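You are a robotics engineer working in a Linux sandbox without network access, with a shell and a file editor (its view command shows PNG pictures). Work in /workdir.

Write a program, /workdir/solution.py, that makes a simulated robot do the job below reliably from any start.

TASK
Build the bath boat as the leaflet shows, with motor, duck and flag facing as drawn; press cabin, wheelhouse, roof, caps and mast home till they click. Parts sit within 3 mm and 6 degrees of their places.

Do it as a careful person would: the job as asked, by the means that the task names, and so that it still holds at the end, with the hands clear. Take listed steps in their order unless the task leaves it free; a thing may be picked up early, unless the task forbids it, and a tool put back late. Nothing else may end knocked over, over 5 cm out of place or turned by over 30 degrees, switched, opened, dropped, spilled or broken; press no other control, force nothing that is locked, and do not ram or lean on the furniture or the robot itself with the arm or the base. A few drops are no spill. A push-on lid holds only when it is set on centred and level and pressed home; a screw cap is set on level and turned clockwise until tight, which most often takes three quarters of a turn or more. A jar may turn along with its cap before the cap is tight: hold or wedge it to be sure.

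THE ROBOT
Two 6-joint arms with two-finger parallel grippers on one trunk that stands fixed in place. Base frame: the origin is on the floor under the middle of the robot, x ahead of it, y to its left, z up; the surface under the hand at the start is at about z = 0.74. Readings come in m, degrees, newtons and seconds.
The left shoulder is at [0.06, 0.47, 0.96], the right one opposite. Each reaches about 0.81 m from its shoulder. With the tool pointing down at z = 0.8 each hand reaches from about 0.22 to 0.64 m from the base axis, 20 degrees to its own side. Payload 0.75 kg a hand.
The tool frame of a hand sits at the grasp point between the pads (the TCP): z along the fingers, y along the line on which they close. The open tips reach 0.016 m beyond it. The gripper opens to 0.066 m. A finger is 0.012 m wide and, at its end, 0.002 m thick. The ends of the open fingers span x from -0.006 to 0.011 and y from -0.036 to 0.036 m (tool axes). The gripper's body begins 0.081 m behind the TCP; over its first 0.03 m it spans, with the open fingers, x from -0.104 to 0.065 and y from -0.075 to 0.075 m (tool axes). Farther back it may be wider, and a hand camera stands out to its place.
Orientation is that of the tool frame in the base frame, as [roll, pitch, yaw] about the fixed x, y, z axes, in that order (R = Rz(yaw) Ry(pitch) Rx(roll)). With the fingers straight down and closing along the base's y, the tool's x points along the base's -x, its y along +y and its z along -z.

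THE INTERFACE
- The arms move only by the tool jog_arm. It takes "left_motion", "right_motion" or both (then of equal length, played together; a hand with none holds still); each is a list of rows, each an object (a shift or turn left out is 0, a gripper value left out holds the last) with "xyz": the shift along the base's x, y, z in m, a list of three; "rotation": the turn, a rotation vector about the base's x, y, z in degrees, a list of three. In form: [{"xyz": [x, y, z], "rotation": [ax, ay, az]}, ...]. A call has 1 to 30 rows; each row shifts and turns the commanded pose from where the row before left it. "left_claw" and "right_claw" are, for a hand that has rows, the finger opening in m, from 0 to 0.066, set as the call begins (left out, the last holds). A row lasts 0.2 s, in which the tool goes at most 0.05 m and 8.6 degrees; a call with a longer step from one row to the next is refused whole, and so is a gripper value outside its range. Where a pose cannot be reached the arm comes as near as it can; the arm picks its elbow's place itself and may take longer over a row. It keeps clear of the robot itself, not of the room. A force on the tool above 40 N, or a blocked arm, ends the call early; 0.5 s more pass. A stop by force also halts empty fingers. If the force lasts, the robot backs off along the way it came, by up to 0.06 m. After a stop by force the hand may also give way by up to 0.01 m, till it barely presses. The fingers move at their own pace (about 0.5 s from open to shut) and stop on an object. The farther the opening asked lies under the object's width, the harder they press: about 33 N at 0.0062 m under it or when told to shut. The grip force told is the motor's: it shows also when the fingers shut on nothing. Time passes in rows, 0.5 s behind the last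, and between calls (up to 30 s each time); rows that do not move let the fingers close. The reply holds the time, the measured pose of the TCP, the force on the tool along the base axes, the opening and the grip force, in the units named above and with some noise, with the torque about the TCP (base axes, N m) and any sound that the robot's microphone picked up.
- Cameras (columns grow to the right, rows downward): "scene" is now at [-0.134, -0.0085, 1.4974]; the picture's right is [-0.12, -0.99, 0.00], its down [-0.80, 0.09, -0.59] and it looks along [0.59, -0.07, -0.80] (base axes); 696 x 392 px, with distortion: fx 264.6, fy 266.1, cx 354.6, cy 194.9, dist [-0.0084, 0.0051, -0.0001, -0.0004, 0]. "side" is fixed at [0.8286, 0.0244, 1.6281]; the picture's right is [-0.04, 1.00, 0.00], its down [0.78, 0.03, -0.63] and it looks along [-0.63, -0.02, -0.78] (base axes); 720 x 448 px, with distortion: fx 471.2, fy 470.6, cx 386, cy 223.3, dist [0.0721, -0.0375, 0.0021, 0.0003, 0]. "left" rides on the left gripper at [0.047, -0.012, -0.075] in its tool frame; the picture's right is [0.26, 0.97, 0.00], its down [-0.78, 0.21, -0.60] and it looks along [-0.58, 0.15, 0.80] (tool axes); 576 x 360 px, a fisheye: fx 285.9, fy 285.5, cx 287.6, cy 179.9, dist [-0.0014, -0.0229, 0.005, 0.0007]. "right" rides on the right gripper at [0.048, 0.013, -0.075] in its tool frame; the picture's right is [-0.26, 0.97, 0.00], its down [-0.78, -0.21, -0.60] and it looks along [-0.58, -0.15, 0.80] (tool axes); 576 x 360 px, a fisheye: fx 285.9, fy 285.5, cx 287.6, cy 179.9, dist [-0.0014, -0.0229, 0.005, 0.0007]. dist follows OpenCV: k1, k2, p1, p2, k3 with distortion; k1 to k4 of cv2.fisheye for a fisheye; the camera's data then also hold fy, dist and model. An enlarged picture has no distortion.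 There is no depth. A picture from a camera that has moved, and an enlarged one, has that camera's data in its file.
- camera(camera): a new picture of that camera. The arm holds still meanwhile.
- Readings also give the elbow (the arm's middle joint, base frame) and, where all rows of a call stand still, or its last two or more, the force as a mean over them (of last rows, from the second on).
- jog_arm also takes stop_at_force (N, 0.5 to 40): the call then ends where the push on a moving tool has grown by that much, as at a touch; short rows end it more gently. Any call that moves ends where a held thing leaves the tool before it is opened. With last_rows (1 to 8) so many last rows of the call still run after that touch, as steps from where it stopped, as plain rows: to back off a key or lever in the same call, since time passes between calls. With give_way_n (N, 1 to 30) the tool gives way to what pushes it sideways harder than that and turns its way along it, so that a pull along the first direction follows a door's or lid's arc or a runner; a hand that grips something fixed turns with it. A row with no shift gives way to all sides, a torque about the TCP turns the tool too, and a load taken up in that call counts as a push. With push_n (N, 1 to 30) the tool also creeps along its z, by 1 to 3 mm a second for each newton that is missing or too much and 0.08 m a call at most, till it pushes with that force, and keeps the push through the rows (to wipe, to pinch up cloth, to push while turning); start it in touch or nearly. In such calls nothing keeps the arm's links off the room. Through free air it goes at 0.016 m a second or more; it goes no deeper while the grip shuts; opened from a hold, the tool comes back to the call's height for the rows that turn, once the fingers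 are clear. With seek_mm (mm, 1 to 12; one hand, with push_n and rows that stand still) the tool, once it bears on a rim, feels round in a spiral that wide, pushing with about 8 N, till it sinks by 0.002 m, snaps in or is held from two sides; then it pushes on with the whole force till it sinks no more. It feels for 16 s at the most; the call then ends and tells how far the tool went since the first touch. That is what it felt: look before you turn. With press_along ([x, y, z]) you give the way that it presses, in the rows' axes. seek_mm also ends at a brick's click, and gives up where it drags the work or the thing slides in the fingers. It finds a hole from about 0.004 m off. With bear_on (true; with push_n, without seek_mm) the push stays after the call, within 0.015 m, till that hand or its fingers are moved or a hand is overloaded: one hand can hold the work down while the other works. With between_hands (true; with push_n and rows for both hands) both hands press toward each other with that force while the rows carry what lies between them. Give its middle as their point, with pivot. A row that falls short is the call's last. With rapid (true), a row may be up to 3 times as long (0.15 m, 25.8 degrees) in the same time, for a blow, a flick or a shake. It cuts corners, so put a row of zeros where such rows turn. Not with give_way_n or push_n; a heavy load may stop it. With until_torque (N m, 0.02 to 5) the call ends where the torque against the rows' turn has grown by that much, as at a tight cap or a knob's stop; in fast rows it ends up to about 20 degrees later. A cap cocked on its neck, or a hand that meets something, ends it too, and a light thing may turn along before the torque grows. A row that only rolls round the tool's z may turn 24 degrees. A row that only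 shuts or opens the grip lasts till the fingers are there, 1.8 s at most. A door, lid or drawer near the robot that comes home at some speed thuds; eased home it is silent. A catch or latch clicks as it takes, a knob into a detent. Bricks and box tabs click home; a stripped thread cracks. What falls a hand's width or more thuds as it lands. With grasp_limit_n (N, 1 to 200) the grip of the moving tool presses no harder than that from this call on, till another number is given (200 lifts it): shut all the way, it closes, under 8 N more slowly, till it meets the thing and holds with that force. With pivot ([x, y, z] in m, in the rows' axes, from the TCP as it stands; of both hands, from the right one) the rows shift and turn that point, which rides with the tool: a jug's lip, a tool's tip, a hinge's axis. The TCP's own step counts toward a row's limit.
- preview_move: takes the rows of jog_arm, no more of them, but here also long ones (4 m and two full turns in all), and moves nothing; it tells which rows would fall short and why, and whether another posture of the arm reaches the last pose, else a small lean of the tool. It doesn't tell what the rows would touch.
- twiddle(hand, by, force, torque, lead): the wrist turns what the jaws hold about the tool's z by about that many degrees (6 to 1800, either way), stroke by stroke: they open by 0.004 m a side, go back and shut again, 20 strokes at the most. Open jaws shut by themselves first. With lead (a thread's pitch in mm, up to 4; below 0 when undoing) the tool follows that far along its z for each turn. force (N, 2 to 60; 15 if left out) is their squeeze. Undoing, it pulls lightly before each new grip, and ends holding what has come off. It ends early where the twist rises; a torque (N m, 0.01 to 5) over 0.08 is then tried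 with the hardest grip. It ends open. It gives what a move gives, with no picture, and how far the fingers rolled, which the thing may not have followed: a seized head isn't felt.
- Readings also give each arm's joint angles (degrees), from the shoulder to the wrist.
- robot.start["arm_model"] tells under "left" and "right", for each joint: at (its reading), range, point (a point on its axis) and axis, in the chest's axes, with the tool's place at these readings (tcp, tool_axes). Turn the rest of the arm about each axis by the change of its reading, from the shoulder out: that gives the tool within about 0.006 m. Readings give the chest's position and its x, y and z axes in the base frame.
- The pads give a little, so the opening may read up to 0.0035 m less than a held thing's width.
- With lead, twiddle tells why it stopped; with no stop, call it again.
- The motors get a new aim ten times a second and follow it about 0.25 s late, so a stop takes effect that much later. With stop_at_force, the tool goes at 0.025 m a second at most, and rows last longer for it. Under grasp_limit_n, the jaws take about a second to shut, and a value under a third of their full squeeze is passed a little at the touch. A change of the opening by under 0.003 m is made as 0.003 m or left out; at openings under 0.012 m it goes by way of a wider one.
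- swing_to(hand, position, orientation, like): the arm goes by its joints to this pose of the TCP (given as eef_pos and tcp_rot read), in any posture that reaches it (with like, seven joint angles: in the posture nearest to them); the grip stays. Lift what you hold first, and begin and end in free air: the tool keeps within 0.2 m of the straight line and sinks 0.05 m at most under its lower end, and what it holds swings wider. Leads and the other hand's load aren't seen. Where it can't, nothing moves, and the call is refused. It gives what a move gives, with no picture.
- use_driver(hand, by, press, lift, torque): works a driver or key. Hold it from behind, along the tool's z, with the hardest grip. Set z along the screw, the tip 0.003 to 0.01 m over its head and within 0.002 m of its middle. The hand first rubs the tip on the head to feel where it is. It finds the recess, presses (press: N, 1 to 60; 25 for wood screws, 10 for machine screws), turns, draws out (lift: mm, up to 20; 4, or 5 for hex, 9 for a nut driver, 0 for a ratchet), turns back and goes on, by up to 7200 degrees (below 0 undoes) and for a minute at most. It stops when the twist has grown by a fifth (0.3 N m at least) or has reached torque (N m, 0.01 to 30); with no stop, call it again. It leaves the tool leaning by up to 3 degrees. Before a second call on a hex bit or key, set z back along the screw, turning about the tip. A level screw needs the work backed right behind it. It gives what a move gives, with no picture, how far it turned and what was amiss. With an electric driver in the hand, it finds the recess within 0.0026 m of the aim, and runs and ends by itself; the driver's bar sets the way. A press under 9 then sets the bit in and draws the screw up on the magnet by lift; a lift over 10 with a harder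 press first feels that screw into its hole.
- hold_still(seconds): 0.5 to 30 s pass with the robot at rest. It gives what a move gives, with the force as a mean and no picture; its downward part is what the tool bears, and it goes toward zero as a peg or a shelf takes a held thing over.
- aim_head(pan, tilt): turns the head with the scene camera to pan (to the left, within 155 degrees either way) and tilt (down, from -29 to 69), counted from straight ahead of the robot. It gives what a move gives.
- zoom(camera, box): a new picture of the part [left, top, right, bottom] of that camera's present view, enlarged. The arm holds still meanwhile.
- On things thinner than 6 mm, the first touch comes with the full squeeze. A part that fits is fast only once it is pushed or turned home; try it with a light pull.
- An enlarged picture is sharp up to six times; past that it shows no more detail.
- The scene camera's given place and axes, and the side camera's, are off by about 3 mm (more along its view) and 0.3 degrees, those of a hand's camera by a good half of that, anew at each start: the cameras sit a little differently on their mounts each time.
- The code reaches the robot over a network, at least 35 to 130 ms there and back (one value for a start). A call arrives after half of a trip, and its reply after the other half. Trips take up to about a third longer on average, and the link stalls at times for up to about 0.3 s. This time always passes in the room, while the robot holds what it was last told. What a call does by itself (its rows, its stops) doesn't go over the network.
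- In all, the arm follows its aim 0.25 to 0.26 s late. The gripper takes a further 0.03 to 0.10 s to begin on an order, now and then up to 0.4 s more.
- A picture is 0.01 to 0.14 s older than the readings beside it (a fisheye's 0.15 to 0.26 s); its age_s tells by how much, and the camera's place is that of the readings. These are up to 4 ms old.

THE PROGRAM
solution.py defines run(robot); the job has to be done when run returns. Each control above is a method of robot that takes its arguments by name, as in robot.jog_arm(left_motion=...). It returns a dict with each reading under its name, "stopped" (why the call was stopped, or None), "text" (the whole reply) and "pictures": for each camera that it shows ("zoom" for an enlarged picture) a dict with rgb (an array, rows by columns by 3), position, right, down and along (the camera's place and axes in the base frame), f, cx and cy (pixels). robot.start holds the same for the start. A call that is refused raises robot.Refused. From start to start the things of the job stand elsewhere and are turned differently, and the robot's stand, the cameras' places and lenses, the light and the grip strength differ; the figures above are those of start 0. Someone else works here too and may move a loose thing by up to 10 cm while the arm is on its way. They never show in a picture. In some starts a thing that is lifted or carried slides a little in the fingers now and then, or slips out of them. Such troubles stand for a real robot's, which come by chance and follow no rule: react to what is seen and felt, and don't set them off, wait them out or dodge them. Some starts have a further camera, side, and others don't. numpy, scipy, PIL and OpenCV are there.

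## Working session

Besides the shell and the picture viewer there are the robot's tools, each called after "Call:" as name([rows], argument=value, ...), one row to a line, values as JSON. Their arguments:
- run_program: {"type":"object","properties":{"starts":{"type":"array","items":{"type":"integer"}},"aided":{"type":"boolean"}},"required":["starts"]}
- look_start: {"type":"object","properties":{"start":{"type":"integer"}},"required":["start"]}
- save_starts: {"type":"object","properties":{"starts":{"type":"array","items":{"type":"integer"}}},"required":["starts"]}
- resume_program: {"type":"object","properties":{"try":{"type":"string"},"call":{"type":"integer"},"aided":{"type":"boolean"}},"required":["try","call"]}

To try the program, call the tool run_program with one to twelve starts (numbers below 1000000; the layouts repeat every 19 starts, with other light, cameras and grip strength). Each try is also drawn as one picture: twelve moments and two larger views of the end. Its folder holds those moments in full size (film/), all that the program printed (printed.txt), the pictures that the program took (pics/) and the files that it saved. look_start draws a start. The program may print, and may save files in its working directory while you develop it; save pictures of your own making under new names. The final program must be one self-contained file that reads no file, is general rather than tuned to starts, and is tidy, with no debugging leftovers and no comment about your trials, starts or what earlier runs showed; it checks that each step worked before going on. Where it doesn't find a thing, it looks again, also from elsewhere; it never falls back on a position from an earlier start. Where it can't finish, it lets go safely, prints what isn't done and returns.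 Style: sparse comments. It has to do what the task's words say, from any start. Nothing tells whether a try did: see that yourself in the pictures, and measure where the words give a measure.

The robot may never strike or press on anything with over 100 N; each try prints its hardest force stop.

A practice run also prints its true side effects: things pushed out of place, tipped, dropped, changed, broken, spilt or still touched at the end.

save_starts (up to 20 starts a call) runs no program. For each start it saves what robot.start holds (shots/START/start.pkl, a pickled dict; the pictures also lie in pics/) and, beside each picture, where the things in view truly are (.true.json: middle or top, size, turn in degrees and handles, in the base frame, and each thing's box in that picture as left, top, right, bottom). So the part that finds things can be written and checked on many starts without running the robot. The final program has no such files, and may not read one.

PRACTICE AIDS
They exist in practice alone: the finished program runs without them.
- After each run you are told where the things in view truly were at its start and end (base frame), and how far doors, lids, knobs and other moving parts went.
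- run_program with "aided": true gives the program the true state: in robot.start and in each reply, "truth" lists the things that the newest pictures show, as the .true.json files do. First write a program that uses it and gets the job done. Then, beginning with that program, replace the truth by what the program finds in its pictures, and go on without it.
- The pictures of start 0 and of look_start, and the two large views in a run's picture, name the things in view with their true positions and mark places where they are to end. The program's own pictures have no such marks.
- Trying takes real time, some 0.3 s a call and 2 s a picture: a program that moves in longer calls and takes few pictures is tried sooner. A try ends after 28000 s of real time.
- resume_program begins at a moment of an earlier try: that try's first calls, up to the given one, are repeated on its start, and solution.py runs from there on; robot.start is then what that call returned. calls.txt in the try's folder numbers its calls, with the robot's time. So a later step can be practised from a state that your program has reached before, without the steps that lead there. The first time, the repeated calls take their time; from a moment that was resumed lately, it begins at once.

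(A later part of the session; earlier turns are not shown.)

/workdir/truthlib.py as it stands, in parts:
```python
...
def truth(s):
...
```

```bash
cd /workdir; cat exp/pmodels.py; cat par.json | tr -d ' \n'; echo; cat dev.py ds.py truthlib.py
```

```text
class Par(dict):
    def __call__(s,name,default):
        return s.setdefault(name,default)
def m_hull(p):
    s=Shape()
    xs=p('stern',-77);w=p('w',42);h=p('h',30)
    def line(o,oz=0):
        half=[(xs,-w-o),(p('x1',62)+o*.15,-w-o),(p('x2',93)+o*.5,-p('y2',32)-o*.85),(p('x3',111)+o*.7,-p('y3',18)-o*.7)]
        return np.array(half+[(p('bow',125.5)+o*1.4,0)]+[(x,-y) for x,y in half[::-1]],float)
    top=line(0)
    low=top
    s.loft([level(low,p('z0',0)),level(top,h)],BLUE)
    motor=rect(p('m0',-45),p('m1',-10),-p('mw',13.2),p('mw',13.2))
    bal=circle(p('br',12.2),p('bx',20.5))
    s.cover(top,h,BLUE,[motor,bal])
    s.cover(low,p('z0',0),BLUE,up=False)
    for hole,z in((motor,p('mz',14)),(bal,p('bz',14))):
        s.loft([level(hole,h),level(hole,z)],BLUE); s.cover(hole,z,BLUE)
    for x in(p('lx0',-54.5),p('lx1',43)):
        for y in(-p('ly',21.5),p('ly',21.5)):
            a=p('la',2.6)
            s.prism([(square(a,x,y),h),(square(a,x,y),p('lz1',33.5)),(square(p('lb',1.4),x,y),p('lz2',36))],BLUE)
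    s.lathe([(p('sr',7.5),h),(p('sr',7.5),p('sz',46)),(p('sr2',4.8),p('sz',46)),(p('sr3',3.8),p('sz2',45)),(p('sr3',3.8),20),(0,20)],BLUE,pose([p('sx',92.5),0,0]))
    for sg in(-1,1):
        y0,y1=sorted((sg*p('ay0',26),sg*p('ay1',32)))
        ax=p('ax',-112)
        s.box(p('ax0',-125.5),xs,y0,y1,p('az0',16),p('az1',30),BLUE)
        for xo,d in((p('ax0',-125.5),-1),(p('ax1',-99),1)):
            a=sorted((xo,ax+d*p('as',3.5)));b=sorted((xo,ax+d*p('at',6.5)))
            s.prism([(rect(*a,y0,y1),p('az1',30)),(rect(*a,y0,y1),p('az3',42)),(rect(*b,y0,y1),p('az4',46))],BLUE)
    rail=line(p('ro',0)); rail[[0,-1],0]+=p('rx',1)
    for a,b in zip(rail,rail[1:]):
        d=np.r_[b-a,0]
        s.lathe([(p('rr',1.5),0),(p('rr',1.5),norm(d))],WHITE,pose([*a,p('rz',22)],align(EZ,d)),n=12)
    return s
def m_motor(p):
    s=Shape();a=p('a',16);b=p('b',12);c=p('c',1.5);h=p('h',30)
    s.prism([(rect(-a+c,a-c,-b+c,b-c),0),(rect(-a,a,-b,b),p('cz',3)),(rect(-a,a,-b,b),h)],GREEN)
    x=p('gx',-8)
    star=circle(1,n=24)*np.where(np.arange(24)%2,p('gi',5.3),p('gr',6.5))[:,None]+[x,0]
    s.loft([level(star,h),level(star,p('gz',32)),level(0*star+[x,0],p('gz',32))],WHITE)
    return s
def m_ballast(p):
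    r=p('r',11);c=p('c',1.5);cz=p('cz',1.5);h=p('h',30)
    return Shape().lathe([(0,0),(r-c,0),(r,cz),(r,h-cz),(r-c,h),(0,h)],STEEL)
def m_wheel(p):
    s=Shape();T=None;r=p('r',27);w=p('w',22);t=p('t',3);c=p('c',0.5);ar=p('ar',3);L=p('L',35)
    for a,b in((-w,-w+t),(w-t,w)):
        s.lathe([(0,a),(r-c,a),(r,a+c),(r,b-c),(r-c,b),(0,b)],RED,T,n=48)
    s.lathe([(p('hr',5),-w+t),(p('hr',5),w-t)],RED,T,n=16)
    s.lathe([(0,-L),(ar-.6,-L),(ar,-L+.6),(ar,-w)],STEEL,T,n=16)
    s.lathe([(ar,w),(ar,L-.6),(ar-.6,L),(0,L)],STEEL,T,n=16)
    for k in range(8):
        s.box(4,p('pr',26),-p('pt',1),p('pt',1),-w+t,w-t,RED,pose(R=rz(k*45*DEG)))
    return s
def m_cabin(p):
    s=Shape();a=p('a',55);b=p('b',28);h=p('h',26);t=p('t',3)
    o=rect(-a,a,-b,b);i=rect(-a+t,a-t,-b+t,b-t)
    s.loft([level(i,h-3),level(i,0),level(o,0),level(o,h)],WHITE)
    s.cover(o,h,WHITE);s.cover(i,h-3,WHITE,up=False)
    r=p('pr',4)
    for x in(p('px0',-38),p('px1',-10)):
        s.lathe([(r,h),(r,p('pz1',77.5)),(p('pr2',3),p('pz',79)),(0,p('pz',79))],WHITE,pose([x,0,0]),n=20)
    for k in range(-2,3):
        for sg in(1,-1):
            s.lathe([(p('wr',5),0),(0,0)],NAVY,pose([k*p('wd',19),sg*(b+p('wo',0.2)),p('wz',12)],rx(-sg*90*DEG)),n=16)
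    return s
def m_deck(p):
    s=Shape();a=p('a',58);b=p('b',29);h=p('h',8);r=p('r',7)
    o=np.vstack([np.array([sx*(a-r),sy*(b-r)])+r*np.array([[math.cos(t),math.sin(t)] for t in(k+np.arange(5)/4)*90*DEG]) for k,(sx,sy) in enumerate(((1,1),(-1,1),(-1,-1),(1,-1)))])
    holes=[circle(p('hr',4.8),x,n=20) for x in(p('hx0',-38),p('hx1',-10))]
    s.loft([level(o,0),level(o,h)],BROWN);s.cover(o,h,BROWN,holes);s.cover(o,0,BROWN,holes,up=False)
    for c in holes: s.loft([level(c,h),level(c,0)],BROWN)
    x=p('bx',31);q=p('bq',13.5)
    s.prism([(square(q,x),h),(square(q,x),p('bz1',12.5)),(square(p('bq2',12.7),x),p('bz',14))],BROWN)
    s.lathe([(p('pr',2.5),p('bz',14)),(p('pr',2.5),p('pz1',20.5)),(p('pr2',1.5),p('pz',22)),(0,p('pz',22))],BROWN,pose([x,0,0]),n=16)
    return s
def m_duck(p):
    s=Shape();r=p('r',8.3)
    s.lathe([(0,9),(p('hr',3),9),(p('hr',3),1),(p('hr2',4),0),(r,0),(r,p('z1',9)),(p('r2',8),p('z2',12.5)),(p('r3',5.5),p('z3',15))],YELLOW,n=24)
    s.lathe([(p('r4',4.5),p('z3',15)),(p('r5',6.7),p('z5',17.5)),(p('r6',6.7),p('z6',21.5)),(p('r7',4.8),p('z7',24.3))],YELLOW,n=24,smooth=True)
    s.lathe([(0,p('z7',24.3)),(p('cr',5.3),p('z7',24.3)),(p('cr',5.3),p('z8',27)),(0,p('z8',27))],WHITE,n=24)
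    s.box(5,p('bx',11.5),-p('bw',3),p('bw',3),p('bz0',17.3),p('bz1',19.7),ORANGE)
    for y in(-1,1):
        e=p('er',1.0)
        s.lathe([(0,-e),(e*.87,-e/2),(e*.87,e/2),(0,e)],BLACK,pose([p('ex',5.6),y*p('ey',3.2),p('ez',22)]),smooth=True,n=8)
    return s
def m_house(p):
    s=Shape();a=p('a',17);i=p('i',14);z1=p('z1',16);z2=p('z2',37);h=p('h',42);c=p('c',13)
    for lo,hi in((0,z1),(z2,h)):
        s.loft([level(square(i),lo),level(square(a),lo),level(square(a),hi),level(square(i),hi),level(square(i),lo)],WHITE)
    for k in range(4):
        s.box(c,a,c,a,z1,z2,WHITE,pose(R=rz(k*90*DEG)))
    return s
def m_roof(p):
    s=Shape();a=p('a',20);z=p('z',7);h=p('h',15);q=p('q',13.5)
    s.prism([(square(a),z),(square(a),h-p('cz',1)),(square(a-p('c',1)),h)],RED)
    s.prism([(square(q-1.2),0),(square(q),2),(square(q),z)],RED)
    return s
def m_funnel(p):
    r=p('r',10.5);i=p('i',4.7);c=p('c',1.2);h=p('h',36);z0=p('z0',12.5);z1=p('z1',23.5)
    return Shape().lathe([(i+c,0),(r,0),(r,z0),(r,z1),(r,h),(i+c,h),(i,h-c),(i,c),(i+c,0)],lambda k,_:RED if k==2 else BLACK)
def m_cap(p):
    r=p('r',12);h=p('h',13)
    return Shape().lathe([(0,9),(4.2,9),(4.2,1),(5.2,0),(r,0),(r,p('z1',8)),(r,p('z2',11.8)),(p('r2',10.8),h),(p('r3',8),h),(0,h)],lambda k,_:BLACK if k==8 else ORANGE)
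def m_ring(p):
    R=p('R',13);r=p('r',5)
    return Shape().lathe([(R+r*math.cos(a),5+r*math.sin(a)) for a in np.arange(17)*22.5*DEG],lambda _,i:WHITE if i%9<3 else ORANGE,smooth=True,n=36)
def m_mast(p):
    s=Shape();r=p('r',3.7);h=p('h',92);c0=p('c0',36);c1=p('c1',50);cr=p('cr',8.5)
    s.lathe([(0,0),(p('tr',2.5),0),(p('r0',3.6),p('tz',2)),(p('r0',3.6),c0)],WHITE,n=20)
    s.lathe([(r,c1),(r,h-.6),(r-.6,h),(0,h)],WHITE,n=20)
    s.lathe([(0,c0),(cr,c0),(cr,c1),(0,c1)],WHITE,n=24)
    flag=np.array([[-r+.3,p('f0',70)],[-r+.3,p('f1',89)],[p('fx',-28.5),p('fz',80)]])
    s.prism([(flag,-p('ft',0.5)),(flag,p('ft',0.5))],GREEN,pose(R=rx(90*DEG)))
    return s
MODELS={'toy boat hull':m_hull,'clockwork motor':m_motor,'ballast weight':m_ballast,'paddle wheel':m_wheel,'boat cabin':m_cabin,'upper deck':m_deck,'duck captain':m_duck,'wheelhouse':m_house,'wheelhouse roof':m_roof,'boat funnel':m_funnel,'funnel cap':m_cap,'toy life ring':m_ring,'flag mast':m_mast}

def tipped(a,b=0): return rz(b*DEG)@np.array([math.sin(a*DEG),0,-math.cos(a*DEG)])
DOWNS={'clockwork motor':[(0,0),(90,0),(90,90),(90,180),(90,270)],'ballast weight':[(0,0),(90,0)],
'paddle wheel':[(90,0),(90,15),(90,30),(26,0),(26,22)],'boat cabin':[(0,0),(90,90),(90,270)],'upper deck':[(0,0)],
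'duck captain':[(0,0)]+[(97,a) for a in range(60,301,40)],'wheelhouse':[(90,0),(0,0)],'wheelhouse roof':[(0,0)],'boat funnel':[(0,0),(90,0)],
'funnel cap':[(0,0),(26,0)],'toy life ring':[(0,0),(20,0),(20,45)],'flag mast':[(90,80),(90,100),(90,260),(90,280)]}

def m_finger(p,side):
    S=[(p('z0',16),p('a0',-2.5),p('b0',7.5),p('t0',2)),(p('z1',-41),p('a1',-13.5),p('b1',20),p('t1',17)),
       (p('z2',-46),p('a2',-14.5),p('b2',23.5),p('t2',18.5)),(p('z3',-52),p('a3',-15.6),p('b3',30),p('t3',20)),
       (p('z4',-56),p('a4',-15.5),p('b4',32.5),p('t4',21)),(p('z5',-61),p('a5',-10),p('b5',31),p('t5',21)),(-74,-9,p('b6',29),p('t6',23))]
    return Shape().prism([(rect(a,b,*sorted((0,side*t))),z) for z,a,b,t in S[::-1]],HAND)
{"toyboathull":{"stern":-80,"w":42,"h":30,"x1":55.42714366811787,"x2":85.46196343416787,"y2":34.964309886293314,"bow":125.36940369444001,"z0":0.6149011396722592,"m0":-47.13303536778478,"m1":-13.035015735478554,"mw":12.994602292109471,"br":11.939979160331955,"bx":18.2148039349206,"mz":13.97993794506466,"bz":13.778699391412518,"lx0":-56.83430591050285,"lx1":40.919790548997746,"ly":21.69729226119312,"la":2.9437727309478596,"lz1":34.22335532522873,"lb":1.5457546930825456,"lz2":37.317514838626415,"sr":7.72047051183196,"sz":45.84646170576985,"sr2":4.288745817517051,"sr3":4.375329423828493,"sz2":45.38199612482299,"sx":90.60013140427922,"ay0":26.19346708338373,"ay1":32.106841612684576,"ax":-112.55293592083221,"ax0":-125.73418734898776,"az0":12.781279432496541,"az1":31.197081101011307,"ax1":-99.54301623827102,"as":3.6386429626820322,"at":6.457976030143159,"az3":40.06857751118591,"az4":45.30086031811282,"ro":0.5279922077974601,"rx":1.5656380139803994,"rr":1.2200858999550834,"rz":22.311122850817195,"x3":110.49405808304384,"y3":18.948789596571164},"clockworkmotor":{"a":16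,"b":11.973393290154316,"c":1.474950933562441,"h":30,"cz":2.898023713208688,"gx":-7.732936729535677,"gi":4.726038142182569,"gr":6.466573339908619,"gz":32.21973072305591},"ballastweight":{"r":11,"c":1.48214710406094,"cz":1.5037898810588937,"h":30.284539885816983},"paddlewheel":{"r":27,"w":22.067007991688456,"t":2.813827685035466,"c":-0.007042669642222535,"ar":2.8959031450884187,"L":35.193752944499266,"hr":5.4974522312835585,"pr":26.06052953863785,"pt":1.0312279903044559},"boatcabin":{"a":55,"b":28.053741766217644,"h":26,"t":2.767886153184814,"pr":3.8458863423685195,"px0":-40.07804496905024,"px1":-10.069537667768271,"pz1":78.1996108159506,"pr2":2.8034199815181604,"pz":79.46569646413434,"wr":5.061164230170877,"wd":20.02010071010723,"wo":0.22176796091776826,"wz":13.038428597111354},"upperdeck":{"a":58,"b":28.839869686270717,"h":8,"r":6.023902396004984,"hx0":-40.07826414489189,"hx1":-9.852552857470354,"hr":4.4490285509441065,"bx":30.529542720195625,"bq":13.950177843990911,"bz1":11.823966605358805,"bq2":12.251543447988428,"bz":13.362458338339858,"pr":2.9559393326367536,"pz1":20.97452224884275,"pr2":1.6794375458101496,"pz":21.725649170748714},"duckcaptain":{"r":8.3,"hr":3.376553031519553,"hr2":4.436706338352912,"z1":8.49918354507429,"r2":7.858211811539737,"z2":12.079779091445408,"r3":5.520013503460238,"z3":14.5285444355986,"r4":3.8069935714186554,"r5":7.005810643343717,"z5":16.972300997557628,"r6":7.059566072077445,"z6":20.19144555762168,"r7":4.284072677200355,"z7":24.24014936348447,"cr":5.306610139137859,"z8":27,"bx":11.572475197335045,"bw":2.7117491980753488,"bz0":17.530859978925957,"bz1":19.285300647305007,"er":0.8405781676610945,"ex":5.610188385249861,"ey":3.5619004416358533,"ez":21.233813731343787},"wheelhouse":{"a":17,"i":14.364322369066072,"z1":15.943808212966061,"z2":36.30159082060186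,"h":42.15878722409388,"c":13.042635098441934},"wheelhouseroof":{"a":20,"z":6.361371132386261,"h":15,"q":13.5,"cz":2.2771081440677476,"c":1.1748220454540645},"boatfunnel":{"r":10.5,"i":4.377716285959593,"c":0.8838380360521308,"h":34.2345971175017,"z0":12.097449001988954,"z1":21.96793640158652},"funnelcap":{"r":12,"h":13,"z1":7.914554967802182,"z2":11.861138878918958,"r2":11.001978166471934,"r3":7.9462970519993},"toylifering":{"R":13,"r":4.811351642295482},"flagmast":{"r":3.8873995755987543,"h":92,"c0":37.93926149281723,"c1":52.024421115551995,"cr":8.465390058751002,"tr":2.245830177192293,"r0":3.908497878596431,"tz":0.9401854592487753,"f0":70.41593434147076,"f1":89.9505902315794,"fx":-28.088014740341798,"fz":80.07216219557205,"ft":0.1465130843716304},"finger":{"g":0.2894872774179279,"z0":16,"a0":-2.5,"b0":6.945062564272902,"t0":2,"z1":-41,"a1":-13.72655565840671,"b1":20.281351150513963,"t1":20.827061832218853,"z2":-46,"a2":-15.425871048373642,"b2":23.182455448574064,"t2":18.49458778038121,"z3":-52,"a3":-16.686660358351247,"b3":28.394066721151486,"t3":20.580257816793086,"z4":-56,"a4":-17.85626564381892,"b4":31.451953959180972,"t4":21.314212653500302,"z5":-61,"a5":-10.428130641793864,"b5":29.128497834957884,"t5":21.182422650933628,"b6":26.800154754633038,"t6":21.943826983501754}}
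import os,sys,pickle,time,json,glob
from PIL import Image
for _f in ['src/a_math.py','src/b_shape.py','src/c_colour.py','exp/pmodels.py','src/d_view.py','src/e_fit.py','src/k_kin.py']:
    if os.path.exists('/workdir/'+_f): exec(compile(open('/workdir/'+_f).read(),_f,'exec'))
from mont import mont
np.set_printoptions(precision=2,suppress=True,linewidth=200)
PAL=np.array([[50,100,200],[50,160,60],[200,40,30],[230,225,210],[150,80,50],[220,170,30],[230,110,30],[40,40,40],[130,130,140],[30,50,90],[200,150,90],[120,120,120],[20,20,20],[90,90,90]],float)
def shade(d):
    rng=np.random.default_rng(0);k=rng.uniform(.6,1,100000)
    return (PAL[d.colour[d.face]]*k[d.patch[d.face]][...,None]).astype(np.uint8)
def overlay(view,outs,size=420,pad=12,box=None,cols=((0,255,255),(255,0,255),(0,255,0),(255,255,0))):
    uvs=[view.project(o.P)[0] if hasattr(o,'P') else o for o in outs]
    al=np.vstack(uvs)
    if len(al)==0: al=np.array([[0,0],view.size])
    lo,hi=(al.min(0)-pad,al.max(0)+pad) if box is None else (np.array(box[:2]),np.array(box[2:]))
    c=(lo+hi)/2;a=(hi-lo).max()/2;s=size/(2*a)
    im=cv2.warpAffine(view.rgb,np.array([[s,0,-s*(c[0]-a)],[0,s,-s*(c[1]-a)]]),(size,size),flags=cv2.INTER_CUBIC)
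    for k,uv in enumerate(uvs):
        for p in (uv-(c-a))*s:
            cv2.circle(im,(int(p[0]*16),int(p[1]*16)),6,cols[k%len(cols)],-1,cv2.LINE_AA,4)
    return im
def label(im,t):
    im=np.ascontiguousarray(im)
    cv2.putText(im,t,(3,13),0,0.45,(0,0,0),3);cv2.putText(im,t,(3,13),0,0.45,(255,255,255),1);return im
import pickle,glob
def pics(pat='runs/004_*'):
    out=[]
    for d in sorted(glob.glob('/workdir/'+pat)):
        for e in pickle.load(open(d+'/log.pkl','rb')):
            if e[0]=='pic': out.append(dict(run=d.split('/')[-1],cam=e[1],t=e[2],p=e[3],r=e[4],r2=e[5]))
    return out
import numpy as np,cv2
def boxof(p):
    tr=p['r2']['truth']
    if isinstance(tr,dict): tr=tr.get('things',tr)
    c=[t for t in tr if t['name']==p['t']['name']]
    if not c: return None
    t=min(c,key=lambda t:np.linalg.norm(np.array(t['centre'])-p['t']['centre']))
    return t
def crop(p,size=300,m=0.62):
    t=boxof(p)
    if t is None: return None
    b=t.get('box') or list(t['boxes'].values())[0]
    cx,cy=(b[0]+b[2])/2,(b[1]+b[3])/2; a=max(b[2]-b[0],b[3]-b[1])*m
    s=size/(2*a)
    return cv2.warpAffine(p['p']['rgb'],np.array([[s,0,-s*(cx-a)],[0,s,-s*(cy-a)]]),(size,size),flags=cv2.INTER_CUBIC)
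def crop(p,size=300,m=0.62):
    q=p['p'];t=p['t']
    v=np.array([q['right'],q['down'],q['along']])@(np.array(t['centre'])-q['position'])
    cx=q['cx']+q['f']*v[0]/v[2];cy=q['cy']+q['f']*v[1]/v[2]
    a=q['f']*(max(t['size'])*0.7+0.012)/v[2]
    s=size/(2*a)
    return cv2.warpAffine(q['rgb'],np.array([[s,0,-s*(cx-a)],[0,s,-s*(cy-a)]]),(size,size),flags=cv2.INTER_CUBIC)
from scipy.spatial.transform import Rotation as _R
def readpose(r,h):
    T=np.eye(4);T[:3,3]=r[h+'_eef_pos'];T[:3,:3]=_R.from_euler('xyz',r[h+'_tcp_rot'],degrees=True).as_matrix();return T
import json,glob
def truth(s):
    rows=[];seen=set()
    for f in sorted(glob.glob(f'/workdir/shots/{s}/pics/*.true.json')):
        for t in json.load(open(f))['things']:
            k=(t['name'],tuple(t['centre']))
            if k in seen: continue
            seen.add(k); rows.append(t)
    return rows
```

```bash
cd /workdir; cat exp/rig.py exp/ctl.py; cat fingfit.py parfit.py calib0.py calib1.py fitall.py
```

```text
import pickle, time
from PIL import Image
class Rig:
    def __init__(s,robot):
        s.robot=robot; s.r=robot.start
        s.kin={h:Kinematics(s.r['arm_model'][h],s.r['chest position']) for h in('left','right')}
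        s.cmd={h:s.read(h) for h in s.kin}
        s.log=[]; s.n=0
    def read(s,h):
        return pose(s.r[h+'_eef_pos'],Rotation.from_euler('xyz',s.r[h+'_tcp_rot'],degrees=True).as_matrix())
    def q(s,h):
        return s.kin[h].inverse(s.read(h),np.radians(np.delete(s.r[h+'_joint angles'],2))*s.kin[h].signs)
    def play(s,h,poses,**k):
        for i in range(0,len(poses),30):
            rows=[]
            for T in poses[i:i+30]:
                d=gap(s.cmd[h],T); s.cmd[h]=T
                rows.append({'xyz':d[:3].tolist(),'rotation':np.degrees(d[3:]).tolist()})
            s.r=s.robot.jog_arm(**{h+'_motion':rows},**k)
            s.log.append(('jog',h,s.cmd[h],rows,k,{a:b for a,b in s.r.items() if a!='pictures'}))
            if s.r['stopped']: print('stopped',s.r['stopped']); s.cmd[h]=s.read(h); return False
        return True
    def line(s,h,T,step=0.04,**k):
        A=s.cmd[h]; d=gap(A,T); n=int(max(1,np.ceil(norm(d[:3])/step),np.ceil(norm(d[3:])/(8*DEG))))
        return s.play(h,[moved(A,d*(i+1)/n) for i in range(n)],**k)
    def joint(s,h,T,**k):
        K=s.kin[h]; q0=K.inverse(s.cmd[h],s.q(h)); q1=K.inverse(T)
        n=1
        while 1:
            P=[s.cmd[h]]+[K.forward(q0+(q1-q0)*(i+1)/n) for i in range(n)]
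            G=[gap(a,b) for a,b in zip(P,P[1:])]
            if max(max(norm(g[:3])/0.047,norm(g[3:])/(8.3*DEG)) for g in G)<1: break
            n+=1
        return s.play(h,P[1:],**k)
    def shot(s,cam,box=None,tag=None,h=None):
        r=s.robot.zoom(camera=cam,box=box) if box is not None else s.robot.camera(camera=cam)
        p=r['pictures']['zoom' if box is not None else cam]
        s.log.append(('pic',cam,tag,p,{a:b for a,b in s.r.items() if a!='pictures'},{a:b for a,b in r.items() if a!='pictures'}))
        return p
    def save(s): pickle.dump(s.log,open('log.pkl','wb'))


class Ctl:
    def __init__(s,g,h):
        s.g,s.h,s.K=g,h,g.kin[h]
        s.sag=np.zeros(6);s.slack=np.array([.3,.4,.5,.5,.5,.5])*DEG
        s.last=np.zeros(6);s.edge=np.zeros(6)
    def step(s,T,tol=np.array([.015,.02,.025,.06,.06,.1])*DEG,rows=1,pad=0,**k):
        g,h,K=s.g,s.h,s.K
        q=g.q(h);want=K.inverse(T,q);order=K.inverse(g.cmd[h],q)
        way=np.sign(want-q)*(np.abs(want-q)>tol)
        new=np.where(way!=0,want+s.sag+way*s.slack,q+s.sag+np.clip(order-q-s.sag,-.6*s.slack,.6*s.slack))
        first=np.where(way!=0,q+s.sag+way*s.slack,new)
        n=max(rows,int(np.ceil(max(norm(gap(K.forward(first),K.forward(new))[:3])/0.025,np.abs(new-first).max()/(4*DEG)))))
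        g.play(h,[K.forward(first+(new-first)*(i+1)/n) for i in range(n)]+[K.forward(new)]*pad,**k)
        q1=g.q(h);lag=new-q1
        went=(q1-q)*way>np.minimum(0.6*np.abs(want-q),0.04*DEG)
        turned=went&(s.last==-way)
        s.slack=np.where(turned,np.clip(0.4*s.slack+0.6*way*(lag-s.edge)/2,0.05*DEG,1.5*DEG),s.slack)
        s.sag=np.where(went,lag-way*s.slack,s.sag+way*(np.abs(want-q)+0.05*DEG))
        s.last=np.where(went,way,s.last);s.edge=np.where(went,lag,s.edge)
        e=gap(g.read(h),T)
        g.log.append(('ctl',h,q,want,q1,lag,way,s.sag.copy(),s.slack.copy(),e,g.r['time_s']))
        return e
def tiles(g):
    p=g.robot.camera(camera='scene')['pictures']['scene']
    g.log.append(('pic','scene','whole',p,{},{}))
    C=np.array([p['right'],p['down'],p['along']])
    pts=np.array([[x,y,z] for x in(0.2,0.68) for y in(-.62,.62) for z in(.74,.8)])
    v=(pts-p['position'])@C.T;uv=v[:,:2]/v[:,2:]*p['f']+[p['cx'],p['cy']]
    lo,hi=uv.min(0),uv.max(0)
    for y in np.arange(lo[1],hi[1],62):
        for x in np.arange(max(0,lo[0]),hi[0],113):
            x=min(x,696-116)
            g.shot('scene',[int(x),int(y),int(x)+116,int(y)+65],'tile')
def run(robot):
    g=Rig(robot)
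    try: main(g,robot)
    finally: g.save()
def main(g,robot):
    things=robot.start['truth']
    if isinstance(things,dict): things=things['things']
    down=np.diag([-1.,1,-1])
    park={'left':pose([0.25,0.5,1.08],down),'right':pose([0.25,-0.5,1.08],down)}
    for h in park:
        g.line(h,shifted(g.cmd[h],[0,0,max(0,1.05-g.cmd[h][2,3])])); g.joint(h,park[h])
    robot.aim_head(pan=0,tilt=52)
    tiles(g)
    hull=[t for t in things if 'hull' in t['name']][0]
    c=np.array(hull['centre'])
    rng=np.random.default_rng(int(c[0]*1000))
    for h,sg in(('left',1),('right',-1)):
        K=g.kin[h];C=Ctl(g,h)
        for rep in range(3):
            for _ in range(500):
                R=rz(rng.uniform(-3,3))@rot(np.r_[rng.normal(0,0.25,2),0])@down
                T=pose(c+R@[0.045,0,-0.09]+[0,0,0.03],R)
                if all(K.inverse(X,margin=.1) is not None and K.stretch(X)<0.585 for X in(T,shifted(T,[0,0,-.04]))) and (T[:3,3]-0.2*R[:,2])[0]<0.45: break
            else: continue
            g.joint(h,shifted(T,[0,0,0.03]))
            C.last[:]=0
            for i in range(6): C.step(T)
            g.shot(h,[108,0,468,360],hull)
            g.r=robot.hold_still(seconds=4);g.log.append(('hold',h,gap(g.read(h),T)))
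            for k in range(5):
                T=moved(T,np.r_[rng.normal(0,.001,3),rng.normal(0,.5*DEG,3)])
                for i in range(3): C.step(T)
                g.shot(h,[108,0,468,360],hull)
            for k in range(8):
                T=shifted(T,[0,0,-0.004]);C.step(T)
                if k%2: g.shot(h,[108,0,468,360],hull)
            g.line(h,shifted(g.cmd[h],[0,0,0.08]))
        T=pose([0.33,sg*0.2,0.95],rz(-sg*1.2)@down)
        g.joint(h,T)
        for w in(0.066,0.045,0.022,0.0):
            g.play(h,[T,T],**{h+'_claw':w})
            g.shot(h,[108,0,468,360],('fingers',w))
        g.play(h,[T,T],**{h+'_claw':0.04})
        for R in(rz(-sg*90*DEG)@ry(90*DEG),rz(-sg*90*DEG)@ry(90*DEG)@rz(90*DEG),down,rz(90*DEG)@down):
            T=pose([0.35,sg*0.1,1.0],R)
            if K.inverse(T) is None: continue
            g.joint(h,T)
            for cam in('scene','side'):
                p=robot.camera(camera=cam)['pictures'][cam]
                v=np.array([p['right'],p['down'],p['along']])@(T[:3,3]-0.09*R[:,2]-p['position'])
                u=p['cx']+p['f']*v[0]/v[2]; w=p['cy']+p['f']*v[1]/v[2];a=p['f']*0.24/v[2]
                H,W=p['rgb'].shape[:2]
                g.shot(cam,[int(max(0,u-a)),int(max(0,w-a*.6)),int(min(W,u+a)),int(min(H,w+a*.6))],('body',h))
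        g.joint(h,park[h])
from parfit import *
from ds import *
par=PAR.setdefault('finger',Par())
par.update(json.load(open('par.json')).get('finger',{}))
cams=[]
for run in('runs/005_start4','runs/005_start1'):
  P=pics(run)
  for h in('left','right'):
    F=[p for p in P if isinstance(p['t'],tuple) and p['t'][0]=='fingers' and p['cam']==h]
    M=inv(readpose(F[0]['r'],h))@camera_pose(F[0]['p'])
    cams.append([[(View(p['p'],M),p['r'][h+'_width']) for p in F],np.eye(4)])
fixed=('z0','t0','z1','z2','z3','z4','z5','a0')
def bodies(S,w,M): return [(s,M@pose([0,sg*(w/2+par['g']*MM),0])) for s,sg in zip(S,(1,-1))]
par.setdefault('g',0.)
for it,reach in enumerate((20,20,16,12,10,8,6,6,4,4,3,3)):
    S=[m_finger(par,sg).done() for sg in(1,-1)]
    keys=[k for k in par if k not in fixed]
    dV=[]
    for s,sg in zip(S,(1,-1)):
        dV.append([])
        for k in keys:
            q=Par(par);q[k]+=1e-6
            d=(np.array(m_finger(q,sg).corners,float).reshape(-1,3)[s.firsts]*MM-s.points)/1e-6
            d[np.abs(d).max(1)>0.02]=0
            if k=='g': d[:,1]=sg*MM
            dV[-1].append(d)
    dV=np.array(dV);n=len(keys);N=n+6*len(cams)
    H=np.diag(np.r_[np.ones(n)*(1e4 if it<2 else 1),np.tile([1/.002**2]*3+[1/.003**2]*3,len(cams))]);b=np.zeros(N);sc=[];ims=[]
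    for ci,cam in enumerate(cams):
        sl=np.r_[:n,n+6*ci:n+6*ci+6]
        C=cam[0][0][0].T[:3,3]
        b[sl[n:]]-=np.diag(H)[sl[n:]]*np.r_[apply(cam[1],C)-C,rotvec(cam[1][:3,:3])]
        for v,w in cam[0]:
            f=Fit(v,bodies(S,w,cam[1]),[1e-6]*6,pivot=C,reach=(reach,),count=500)
            o=f.outline;e=np.array([S[bb].edges[ee] for bb,ee in zip(o.body,o.edge)])
            dP=dV[o.body,:,e[:,0]]*(1-o.t)[:,None,None]+dV[o.body,:,e[:,1]]*o.t[:,None,None]
            _,uv,z,ac=o.locate(v);off,wt=edge_candidates(v,uv,ac,reach,o.colours)
            near=wt*np.exp(-.5*(off/(reach*.5))**2);tot=near.sum(1)+1e-9;res=(near*off).sum(1)/tot;W=tot/(tot+.1)*.1/(1+(reach*.1)**2)
            A=np.c_[np.einsum('nkc,nc->nk',dP,f.J[:,:3]),f.J]
            H[np.ix_(sl,sl)]+=A.T@(A*W[:,None]);b[sl]+=A.T@(W*res);sc.append(f.score)
            if ci in(0,3): ims.append(overlay(View(dict(rgb=((v.rgb/255.)**.5*255).astype(np.uint8),f=v.f,cx=v.centre[0]+.5,cy=v.centre[1]+.5),v.T),[o],470,box=(0,0,576,576)))
    x=np.linalg.solve(H,b)
    for k,d in zip(keys,x): par[k]+=float(np.clip(d,-1.5,1.5))
    for ci,cam in enumerate(cams):
        d=x[n+6*ci:n+6*ci+6];C=cam[0][0][0].T[:3,3];cam[1]=pose(C+d[:3],rot(d[3:]))@pose(-C)@cam[1]
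print(np.array(sc),{k:round(v,1) for k,v in par.items()})
for cam in cams: C=cam[0][0][0].T[:3,3];print((apply(cam[1],C)-C)*1000,rotvec(cam[1][:3,:3])/DEG)
mont(ims,'/tmp/a.png',4);savepar()
from dev import *
PAR={n:Par() for n in MODELS}
if os.path.exists('par.json'):
    for n,v in json.load(open("par.json")).items(): PAR.setdefault(n,Par()).update(v)
def savepar(): json.dump(PAR,open('par.json','w'))
def parfit(name,items,fixed=(),rounds=(6,4,3,3,2,2),psig=1.0,count=700,colour=False,sig=[.005]*3+[.05]*3):
    """items: list of [view,T,others]"""
    m=MODELS[name];par=PAR[name]
    for reach in rounds:
        s=m(par).done()
        keys=[k for k in par if k not in fixed]
        dV=[]
        for k in keys:
            q=Par(par);q[k]+=1e-6
            c=np.array(m(q).corners,float).reshape(-1,3)
            if c.shape!=(len(s.quads)*4,3): dV.append(0*s.points);continue
            d=(c[s.firsts]*MM-s.points)/1e-6
            d[np.abs(d).max(1)>0.02]=0
            dV.append(d)
        dV=np.array(dV)
        H=np.eye(len(keys))/psig**2;b=np.zeros(len(keys));sc=[];res=[]
        for it in items:
            v,T=it[:2]
            f=Fit(v,[(s,T)],sig,others=it[2] if len(it)>2 else (),reach=(reach,reach),count=count,colour=colour)
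            it[1]=f.T;sc.append(f.score)
            if f.score<0.15: continue
            o=f.outline;e=s.edges[o.edge]
            dP=(dV[:,e[:,0]]*(1-o.t)[None,:,None]+dV[:,e[:,1]]*o.t[None,:,None])@f.T[:3,:3].T
            A=np.einsum('knc,nc->nk',dP,f.J[:,:3]);W=f.weights[:,None]
            G=np.linalg.inv(f.J.T@(f.J*W)+f.prior);C=A.T@(f.J*W)
            H+=A.T@(A*W)-C@G@C.T;b+=A.T@(f.weights*f.residual)-C@G@(f.J.T@(f.weights*f.residual))
            res.append(np.sqrt((f.weights*f.residual**2).sum()/f.weights.sum()))
        x=np.linalg.solve(H,b)
        for k,d in zip(keys,x): par[k]+=float(np.clip(d*1.3,-1.5,1.5))
    sd=np.sqrt(np.diag(np.linalg.inv(H)))
    print(name,'score',round(np.mean(sc),3),'rms',round(np.mean(res),3),' '.join(f'{k}={par[k]:.2f}'+(f'(±{e:.1f})' if e>0.1 else '') for k,e in zip(keys,sd)))
    return sc
# first poses for the hand pictures, from the rounded truth, with a coarse shift search
from dev import *
from ds import pics
P=pics()
PAR={n:Par() for n in MODELS}
if os.path.exists('par.json'):
    for n,v in json.load(open("par.json")).items(): PAR.setdefault(n,Par()).update(v)
SH={n:m(PAR[n]).done() for n,m in MODELS.items()}
def shift_fit(v,s,T,reach=70,sig=None):
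    best=None
    for a in(-5,-2.5,0,2.5,5):
      for sc in(0.96,1,1.04):
        c=apply(T,s.middle);ax=unit(c-v.T[:3,3])
        T1=pose(v.T[:3,3]+(c-v.T[:3,3])*sc,rot(ax*a*DEG))@pose(-c)@T
        o=Drawing(v,[(s,T1)],limit=150).outline(150)
        if len(o.P)<20: continue
        _,uv,z,n=o.locate(v)
        S,st=best_shift(v,uv,n,reach,2)
        j,i=np.unravel_index(S.argmax(),S.shape)
        if best is None or S.max()>best[0]:
            u0=v.project(c)[0]
            R=align(v.ray(u0),v.ray(u0+[st[i],st[j]]))
            best=(S.max(),pose(v.T[:3,3],R)@pose(-v.T[:3,3])@T1)
    return Fit(v,[(s,best[1])],[.01]*3+[.08]*3,reach=(12,8,5,3,3),colour=False,count=400)
if __name__=='__main__':
    out=[];ims=[]
    s=SH['toy boat hull']
    for k,p in enumerate(P):
        if 'hull' not in p['t']['name']: continue
        t=[x for x in p['r2']['truth'] if 'hull' in x['name']]
        t=t[0] if t else p['t']
        T=pose([*t['centre'][:2],0.74],rz(t['yaw']*DEG))
        v=View(p['p']);f=shift_fit(v,s,T,70 if p['cam'] in('left','right') else 24)
        out.append((k,f.T,f.score,T))
        ims.append(label(overlay(v,[f.outline],300),f'{k} {f.score:.2f}'))
    pickle.dump(out,open('hull0.pkl','wb'))
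    print(np.array([o[2] for o in out]))
    mont(ims[::3][:20],'/tmp/a.png',5)
from parfit import *
from ds import pics
P=pics()
SH={n:m(PAR[n]).done() for n,m in MODELS.items()}
def search(v,name,c,tilt,reach):
    s=SH[name];found=[]
    for a,b in DOWNS[name]:
        if name!='paddle wheel' and abs(a-tilt)>20: continue
        R0=align(tipped(a,b),-EZ)
        n=1 if a==0 and name in('ballast weight','boat funnel','funnel cap') else 24 if s.radius<0.04 else 48
        for k in range(n):
            R=rz(k*2*math.pi/n)@R0
            T=pose(c-R@s.middle,R)
            o=Drawing(v,[(s,T)],limit=100).outline(100)
            if len(o.P)<20: continue
            _,uv,z,nn=o.locate(v)
            S,st=best_shift(v,uv,nn,reach,3)
            j,i=np.unravel_index(S.argmax(),S.shape)
            u0=v.project(c)[0]
            Q=align(v.ray(u0),v.ray(u0+[st[i],st[j]]))
            found.append((S.max(),pose(v.T[:3,3],Q)@pose(-v.T[:3,3])@T))
    found.sort(key=lambda x:-x[0])
    fits=[Fit(v,[(s,T)],[.008]*3+[.1]*3,reach=(12,8,5,3,3),colour=False,count=300) for _,T in found[:5]]
    return max(fits,key=lambda f:f.score)
if __name__=='__main__':
    out={}
    for k,p in enumerate(P):
        t=p['t']
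        if 'hull' in t['name'] or p['cam'] not in('left','right') or k%2!=int(sys.argv[1]): continue
        v=View(p['p'])
        z=v.project(np.array(t['centre']))[1]
        f=search(v,t['name'],np.array(t['centre']),t['tilt'],int(0.022*v.f/z/3)*3)
        out[k]=(f.T,f.score)
    pickle.dump(out,open(f'/tmp/p{sys.argv[1]}.pkl','wb'))
from parfit import *
from ds import pics
P=pics()
O=pickle.load(open('parts0.pkl','rb'))
FIX={'clockwork motor':('a','h'),'ballast weight':('r',),'paddle wheel':('r',),'boat cabin':('a','h'),'upper deck':('a','h'),'duck captain':('r','z8'),'wheelhouse':('a',),'wheelhouse roof':('a','h','q'),'boat funnel':('r',),'funnel cap':('r','h'),'toy life ring':('R',),'flag mast':('h',)}
names=sys.argv[1:] or list(FIX)
ims=[]
for n in FIX:
    if not any(x in n for x in names): continue
    ks=[k for k in sorted(O) if P[k]['t']['name']==n]
    items=[[View(P[k]['p']),O[k][0]] for k in ks]
    sc=parfit(n,items,fixed=FIX[n],rounds=(6,6,4,4,3,3,3,2,2),count=400)
    for k,it,s in zip(ks,items,sc): O[k]=(it[1],s)
    s=MODELS[n](PAR[n]).done()
    for i in (0,len(ks)//3,2*len(ks)//3,-1) if len(names)<4 else (1,len(ks)//2):
        v,T=items[i]
        ims.append(label(overlay(v,[Drawing(v,[(s,T)],limit=500).outline(500)],460),str(ks[i])))
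savepar();pickle.dump(O,open('parts0.pkl','wb'))
mont(ims[:12],'/tmp/a.png',4)
if ims[12:]: mont(ims[12:],'/tmp/b.png',4)
```

View /workdir/start0/pics/000_scene.png

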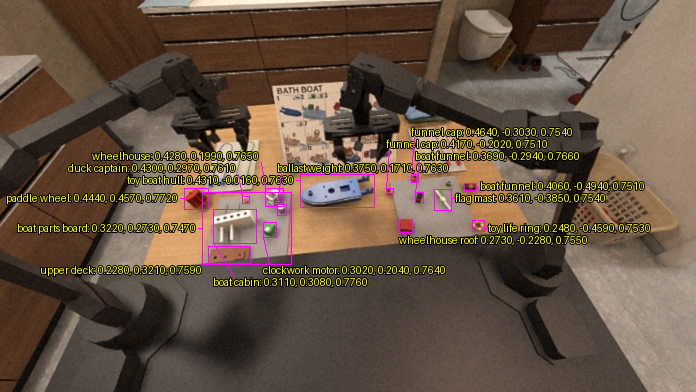

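```bash
cd /workdir; ls pics runs runs/00[1-3]*/pics | head -80; python -c "
from truthlib import *
for s in range(19):
    print(s,' | '.join(f\"{t['name'].split()[-1][:5]} {t['centre'][0]*1000:.0f},{t['centre'][1]*1000:.0f} y{t['yaw']:.0f} t{t['tilt']:.0f}\" for t in truth(s)))
"
```

```text
pics:

runs:
002_start0
003_start0
003_start1
003_start2
003_start3
004_start0
004_start15
004_start7
004_start9
005_start1
005_start4
006_start1

runs/002_start0/pics:
000_left.json
000_left.png
000_right.json
000_right.png
000_scene.json
000_scene.png
000_side.json
000_side.png
002_zoom.json
002_zoom.png
003_zoom.json
003_zoom.png
004_zoom.json
004_zoom.png
005_zoom.json
005_zoom.png
006_zoom.json
006_zoom.png
007_zoom.json
007_zoom.png
008_zoom.json
008_zoom.png
009_zoom.json
009_zoom.png
010_zoom.json
010_zoom.png
011_zoom.json
011_zoom.png
012_zoom.json
012_zoom.png

runs/003_start0/pics:
000_left.json
000_left.png
000_right.json
000_right.png
000_scene.json
000_scene.png
000_side.json
000_side.png
195_left.json
195_left.png
196_zoom.json
196_zoom.png
197_zoom.json
197_zoom.png

runs/003_start1/pics:
000_left.json
000_left.png
000_right.json
000_right.png
000_scene.json
000_scene.png
000_side.json
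000_side.png
197_left.json
197_left.png
198_zoom.json
198_zoom.png
199_zoom.json
199_zoom.png

0 hull 431,-16 y97 t0 | weigh 375,171 y-109 t0 | motor 302,204 y-26 t0 | wheel 444,457 y146 t118 | deck 228,321 y-91 t0 | capta 430,297 y144 t0 | funne 369,-294 y-28 t0 | funne 406,-494 y168 t90 | ring 248,-459 y162 t0 | cabin 311,308 y-81 t90 | wheel 428,199 y-44 t90 | roof 273,-228 y166 t0 | cap 417,-202 y-83 t26 | cap 464,-303 y78 t0 | mast 361,-385 y106 t90 | board 322,273 y-91 t0
1 hull 501,-48 y120 t0 | weigh 445,139 y173 t90 | motor 562,182 y64 t90 | wheel 530,287 y56 t0 | deck 329,348 y-97 t0 | capta 451,220 y68 t0 | funne 423,-225 y-108 t0 | funne 531,-359 y65 t0 | ring 357,-217 y-98 t18 | cabin 418,338 y-97 t0 | wheel 334,179 y-86 t90 | roof 448,-451 y-137 t0 | cap 508,-304 y3 t0 | cap 565,-416 y109 t30 | mast 460,-339 y117 t90 | board 418,293 y-97 t0
2 hull 435,-126 y162 t0 | weigh 464,109 y-50 t0 | motor 500,354 y138 t22 | wheel 362,223 y-175 t0 | deck 265,265 y-87 t0 | capta 414,236 y103 t0 | funne 469,-484 y63 t0 | funne 441,-347 y78 t0 | ring 313,-368 y-164 t0 | cabin 341,354 y-93 t91 | wheel 343,134 y25 t90 | roof 321,-305 y-72 t0 | cap 341,-451 y-139 t0 | cap 406,-401 y112 t0 | mast 413,-484 y-24 t90 | board 363,226 y-87 t0
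3 hull 471,50 y-104 t0 | weigh 394,329 y-93 t0 | motor 461,479 y-90 t90 | wheel 478,307 y-129 t0 | deck 285,370 y-90 t0 | capta 398,267 y-80 t0 | funne 397,-345 y-21 t0 | funne 409,-151 y2 t0 | ring 365,-395 y-68 t0 | cabin 376,443 y-89 t90 | wheel 320,195 y-90 t79 | roof 481,-214 y126 t0 | cap 321,-206 y-12 t0 | cap 436,-417 y-89 t0 | mast 511,-330 y103 t95 | board 372,-293 y-91 t0
4 hull 423,-94 y-150 t0 | weigh 427,162 y-115 t0 | motor 498,199 y126 t0 | wheel 338,185 y180 t0 | deck 268,293 y-87 t0 | capta 473,154 y3 t0 | funne 323,-233 y-179 t90 | funne 384,-275 y-170 t0 | ring 369,-426 y175 t0 | cabin 358,297 y-87 t0 | wheel 454,268 y-18 t90 | roof 312,-501 y32 t0 | cap 500,-299 y-89 t0 | cap 375,-488 y-50 t0 | mast 433,-256 y53 t83 | board 380,-385 y-90 t0
5 hull 452,15 y-126 t0 | weigh 550,243 y125 t0 | motor 515,163 y169 t90 | wheel 498,392 y-87 t2 | deck 329,358 y-87 t0 | capta 607,184 y-69 t82 | funne 407,-230 y-81 t0 | funne 339,-392 y166 t0 | ring 405,-397 y-124 t0 | cabin 419,362 y-87 t0 | wheel 352,259 y-21 t90 | roof 347,-332 y116 t0 | cap 524,-302 y-164 t0 | cap 466,-397 y42 t0 | mast 556,-426 y-67 t97 | board 426,317 y-87 t0
6 hull 406,29 y105 t0 | weigh 462,299 y-173 t0 | motor 525,245 y2 t90 | wheel 452,406 y-97 t2 | deck 281,400 y-97 t0 | capta 354,299 y-156 t0 | funne 377,-350 y126 t0 | funne 296,-181 y-175 t0 | ring 432,-355 y101 t0 | cabin 370,389 y-97 t0 | wheel 296,277 y-138 t90 | roof 388,-179 y154 t0 | cap 362,-408 y-63 t0 | cap 292,-374 y-90 t0 | mast 490,-399 y-100 t90 | board 370,344 y-97 t0
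7 hull 373,24 y-85 t0 | weigh 413,235 y163 t0 | motor 259,169 y165 t90 | wheel 417,379 y19 t7 | deck 217,372 y-94 t0 | capta 270,243 y-67 t0 | funne 366,-202 y39 t0 | funne 432,-234 y-59 t0 | ring 271,-180 y178 t0 | cabin 307,366 y-94 t0 | wheel 321,221 y-106 t90 | roof 335,-331 y-122 t0 | cap 423,-358 y18 t0 | cap 411,-304 y172 t0 | mast 290,-401 y-80 t90 | board 309,321 y-94 t0
8 hull 415,67 y110 t0 | weigh 408,256 y33 t0 | motor 360,215 y0 t90 | wheel 441,503 y0 t26 | deck 277,415 y-91 t0 | capta 495,357 y-56 t0 | funne 397,-138 y114 t0 | funne 443,-168 y158 t0 | ring 510,-297 y71 t0 | cabin 408,363 y104 t90 | wheel 316,311 y-120 t90 | roof 336,-104 y-97 t28 | cap 399,-369 y141 t38 | cap 297,-305 y-179 t0 | mast 322,-171 y-80 t90 | board 378,-239 y-91 t0
9 hull 415,-34 y-9 t0 | weigh 370,127 y122 t0 | motor 524,216 y81 t90 | wheel 465,289 y-98 t0 | deck 266,256 y-86 t0 | capta 255,363 y155 t97 | funne 345,-166 y-5 t0 | funne 457,-536 y1 t90 | ring 416,-306 y-171 t0 | cabin 356,262 y-86 t0 | wheel 319,98 y-149 t90 | roof 386,-473 y-52 t0 | cap 470,-262 y-40 t0 | cap 334,-383 y-7 t0 | mast 462,-439 y92 t90 | board 364,217 y-86 t0
10 hull 464,44 y115 t0 | weigh 471,480 y4 t90 | motor 527,336 y-66 t0 | wheel 510,248 y101 t0 | deck 316,364 y-88 t0 | capta 447,237 y141 t0 | funne 347,-325 y-1 t0 | funne 515,-432 y-179 t90 | ring 444,-152 y-177 t21 | cabin 389,442 y-105 t90 | wheel 362,239 y93 t90 | roof 430,-408 y43 t0 | cap 384,-232 y117 t0 | cap 526,-279 y-128 t0 | mast 404,-335 y17 t90 | board 412,321 y-88 t0
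11 hull 409,-47 y171 t0 | weigh 406,185 y-13 t0 | motor 457,120 y43 t0 | wheel 507,400 y-145 t146 | deck 285,270 y-90 t0 | capta 454,210 y-93 t0 | funne 522,-522 y-104 t75 | funne 446,-442 y17 t0 | ring 327,-515 y-123 t24 | cabin 375,270 y-90 t0 | wheel 531,197 y1 t81 | roof 375,-289 y-60 t0 | cap 332,-415 y30 t0 | cap 296,-362 y-49 t0 | mast 430,-315 y148 t90 | board 380,225 y-90 t0
12 hull 466,24 y101 t0 | weigh 321,279 y-6 t0 | motor 462,199 y90 t22 | wheel 443,409 y-91 t2 | deck 272,386 y-91 t0 | capta 282,286 y-121 t0 | funne 500,-295 y-31 t0 | funne 413,-358 y-86 t0 | ring 285,-301 y-92 t0 | cabin 362,384 y-91 t0 | wheel 305,203 y-102 t90 | roof 362,-282 y-70 t0 | cap 282,-217 y-72 t0 | cap 346,-404 y176 t0 | mast 471,-165 y-146 t90 | board 366,339 y-91 t0
13 hull 340,-80 y-104 t0 | weigh 347,135 y150 t0 | motor 428,73 y-48 t90 | wheel 394,300 y-91 t2 | deck 224,277 y-91 t0 | capta 435,151 y-36 t0 | funne 444,-391 y-75 t0 | funne 231,-484 y9 t0 | ring 373,-413 y36 t0 | cabin 314,275 y-91 t0 | wheel 411,206 y41 t90 | roof 329,-279 y129 t0 | cap 320,-346 y-96 t0 | cap 320,-470 y104 t0 | mast 430,-321 y110 t90 | board 321,-388 y-93 t0
14 hull 407,-90 y78 t0 | weigh 436,375 y2 t90 | motor 467,266 y-89 t7 | wheel 391,115 y-2 t0 | deck 228,257 y-89 t0 | capta 281,157 y89 t0 | funne 352,-263 y60 t0 | funne 449,-497 y45 t0 | ring 328,-512 y28 t26 | cabin 318,259 y-89 t0 | wheel 325,93 y-57 t90 | roof 264,-322 y-67 t0 | cap 377,-308 y-172 t0 | cap 405,-261 y6 t0 | mast 457,-354 y164 t90 | board 324,214 y-89 t0
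15 hull 339,20 y159 t0 | weigh 377,249 y-20 t0 | motor 482,231 y-137 t90 | wheel 402,439 y-93 t2 | deck 231,423 y-93 t0 | capta 477,335 y-57 t97 | funne 491,-220 y105 t90 | funne 353,-130 y127 t0 | ring 390,-204 y127 t0 | cabin 321,418 y-93 t0 | wheel 269,259 y-156 t90 | roof 265,-326 y93 t0 | cap 341,-359 y66 t27 | cap 308,-176 y-70 t0 | mast 237,-158 y-2 t90 | board 323,373 y-93 t0
16 hull 426,-117 y74 t0 | weigh 385,46 y77 t0 | motor 283,45 y-92 t0 | wheel 417,238 y105 t0 | deck 296,241 y179 t0 | capta 296,307 y-105 t0 | funne 346,-486 y-122 t0 | funne 228,-425 y-108 t0 | ring 406,-460 y-42 t0 | cabin 310,132 y-81 t90 | wheel 414,163 y69 t90 | roof 283,-392 y-26 t0 | cap 460,-513 y-81 t35 | cap 316,-532 y128 t0 | mast 392,-385 y-83 t90 | board 315,-446 y-86 t0
17 hull 457,22 y1 t0 | weigh 586,272 y90 t90 | motor 444,255 y144 t0 | wheel 505,395 y-90 t2 | deck 335,370 y-90 t0 | capta 488,444 y163 t0 | funne 540,-128 y-2 t90 | funne 516,-448 y174 t90 | ring 392,-401 y47 t0 | cabin 425,369 y-90 t0 | wheel 372,251 y65 t90 | roof 376,-182 y58 t0 | cap 375,-337 y-164 t0 | cap 525,-209 y128 t0 | mast 356,-276 y27 t90 | board 430,-285 y-90 t0
18 hull 426,-50 y-124 t0 | weigh 370,183 y87 t0 | motor 424,293 y22 t0 | wheel 367,390 y13 t0 | deck 228,367 y-97 t0 | capta 474,336 y-85 t78 | funne 316,-248 y-91 t0 | funne 421,-450 y8 t0 | ring 269,-373 y100 t0 | cabin 292,227 y21 t90 | wheel 467,138 y122 t90 | roof 312,-464 y-168 t23 | cap 351,-290 y51 t0 | cap 351,-360 y-56 t0 | mast 239,-224 y25 t90 | board 319,-331 y-90 t0
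```

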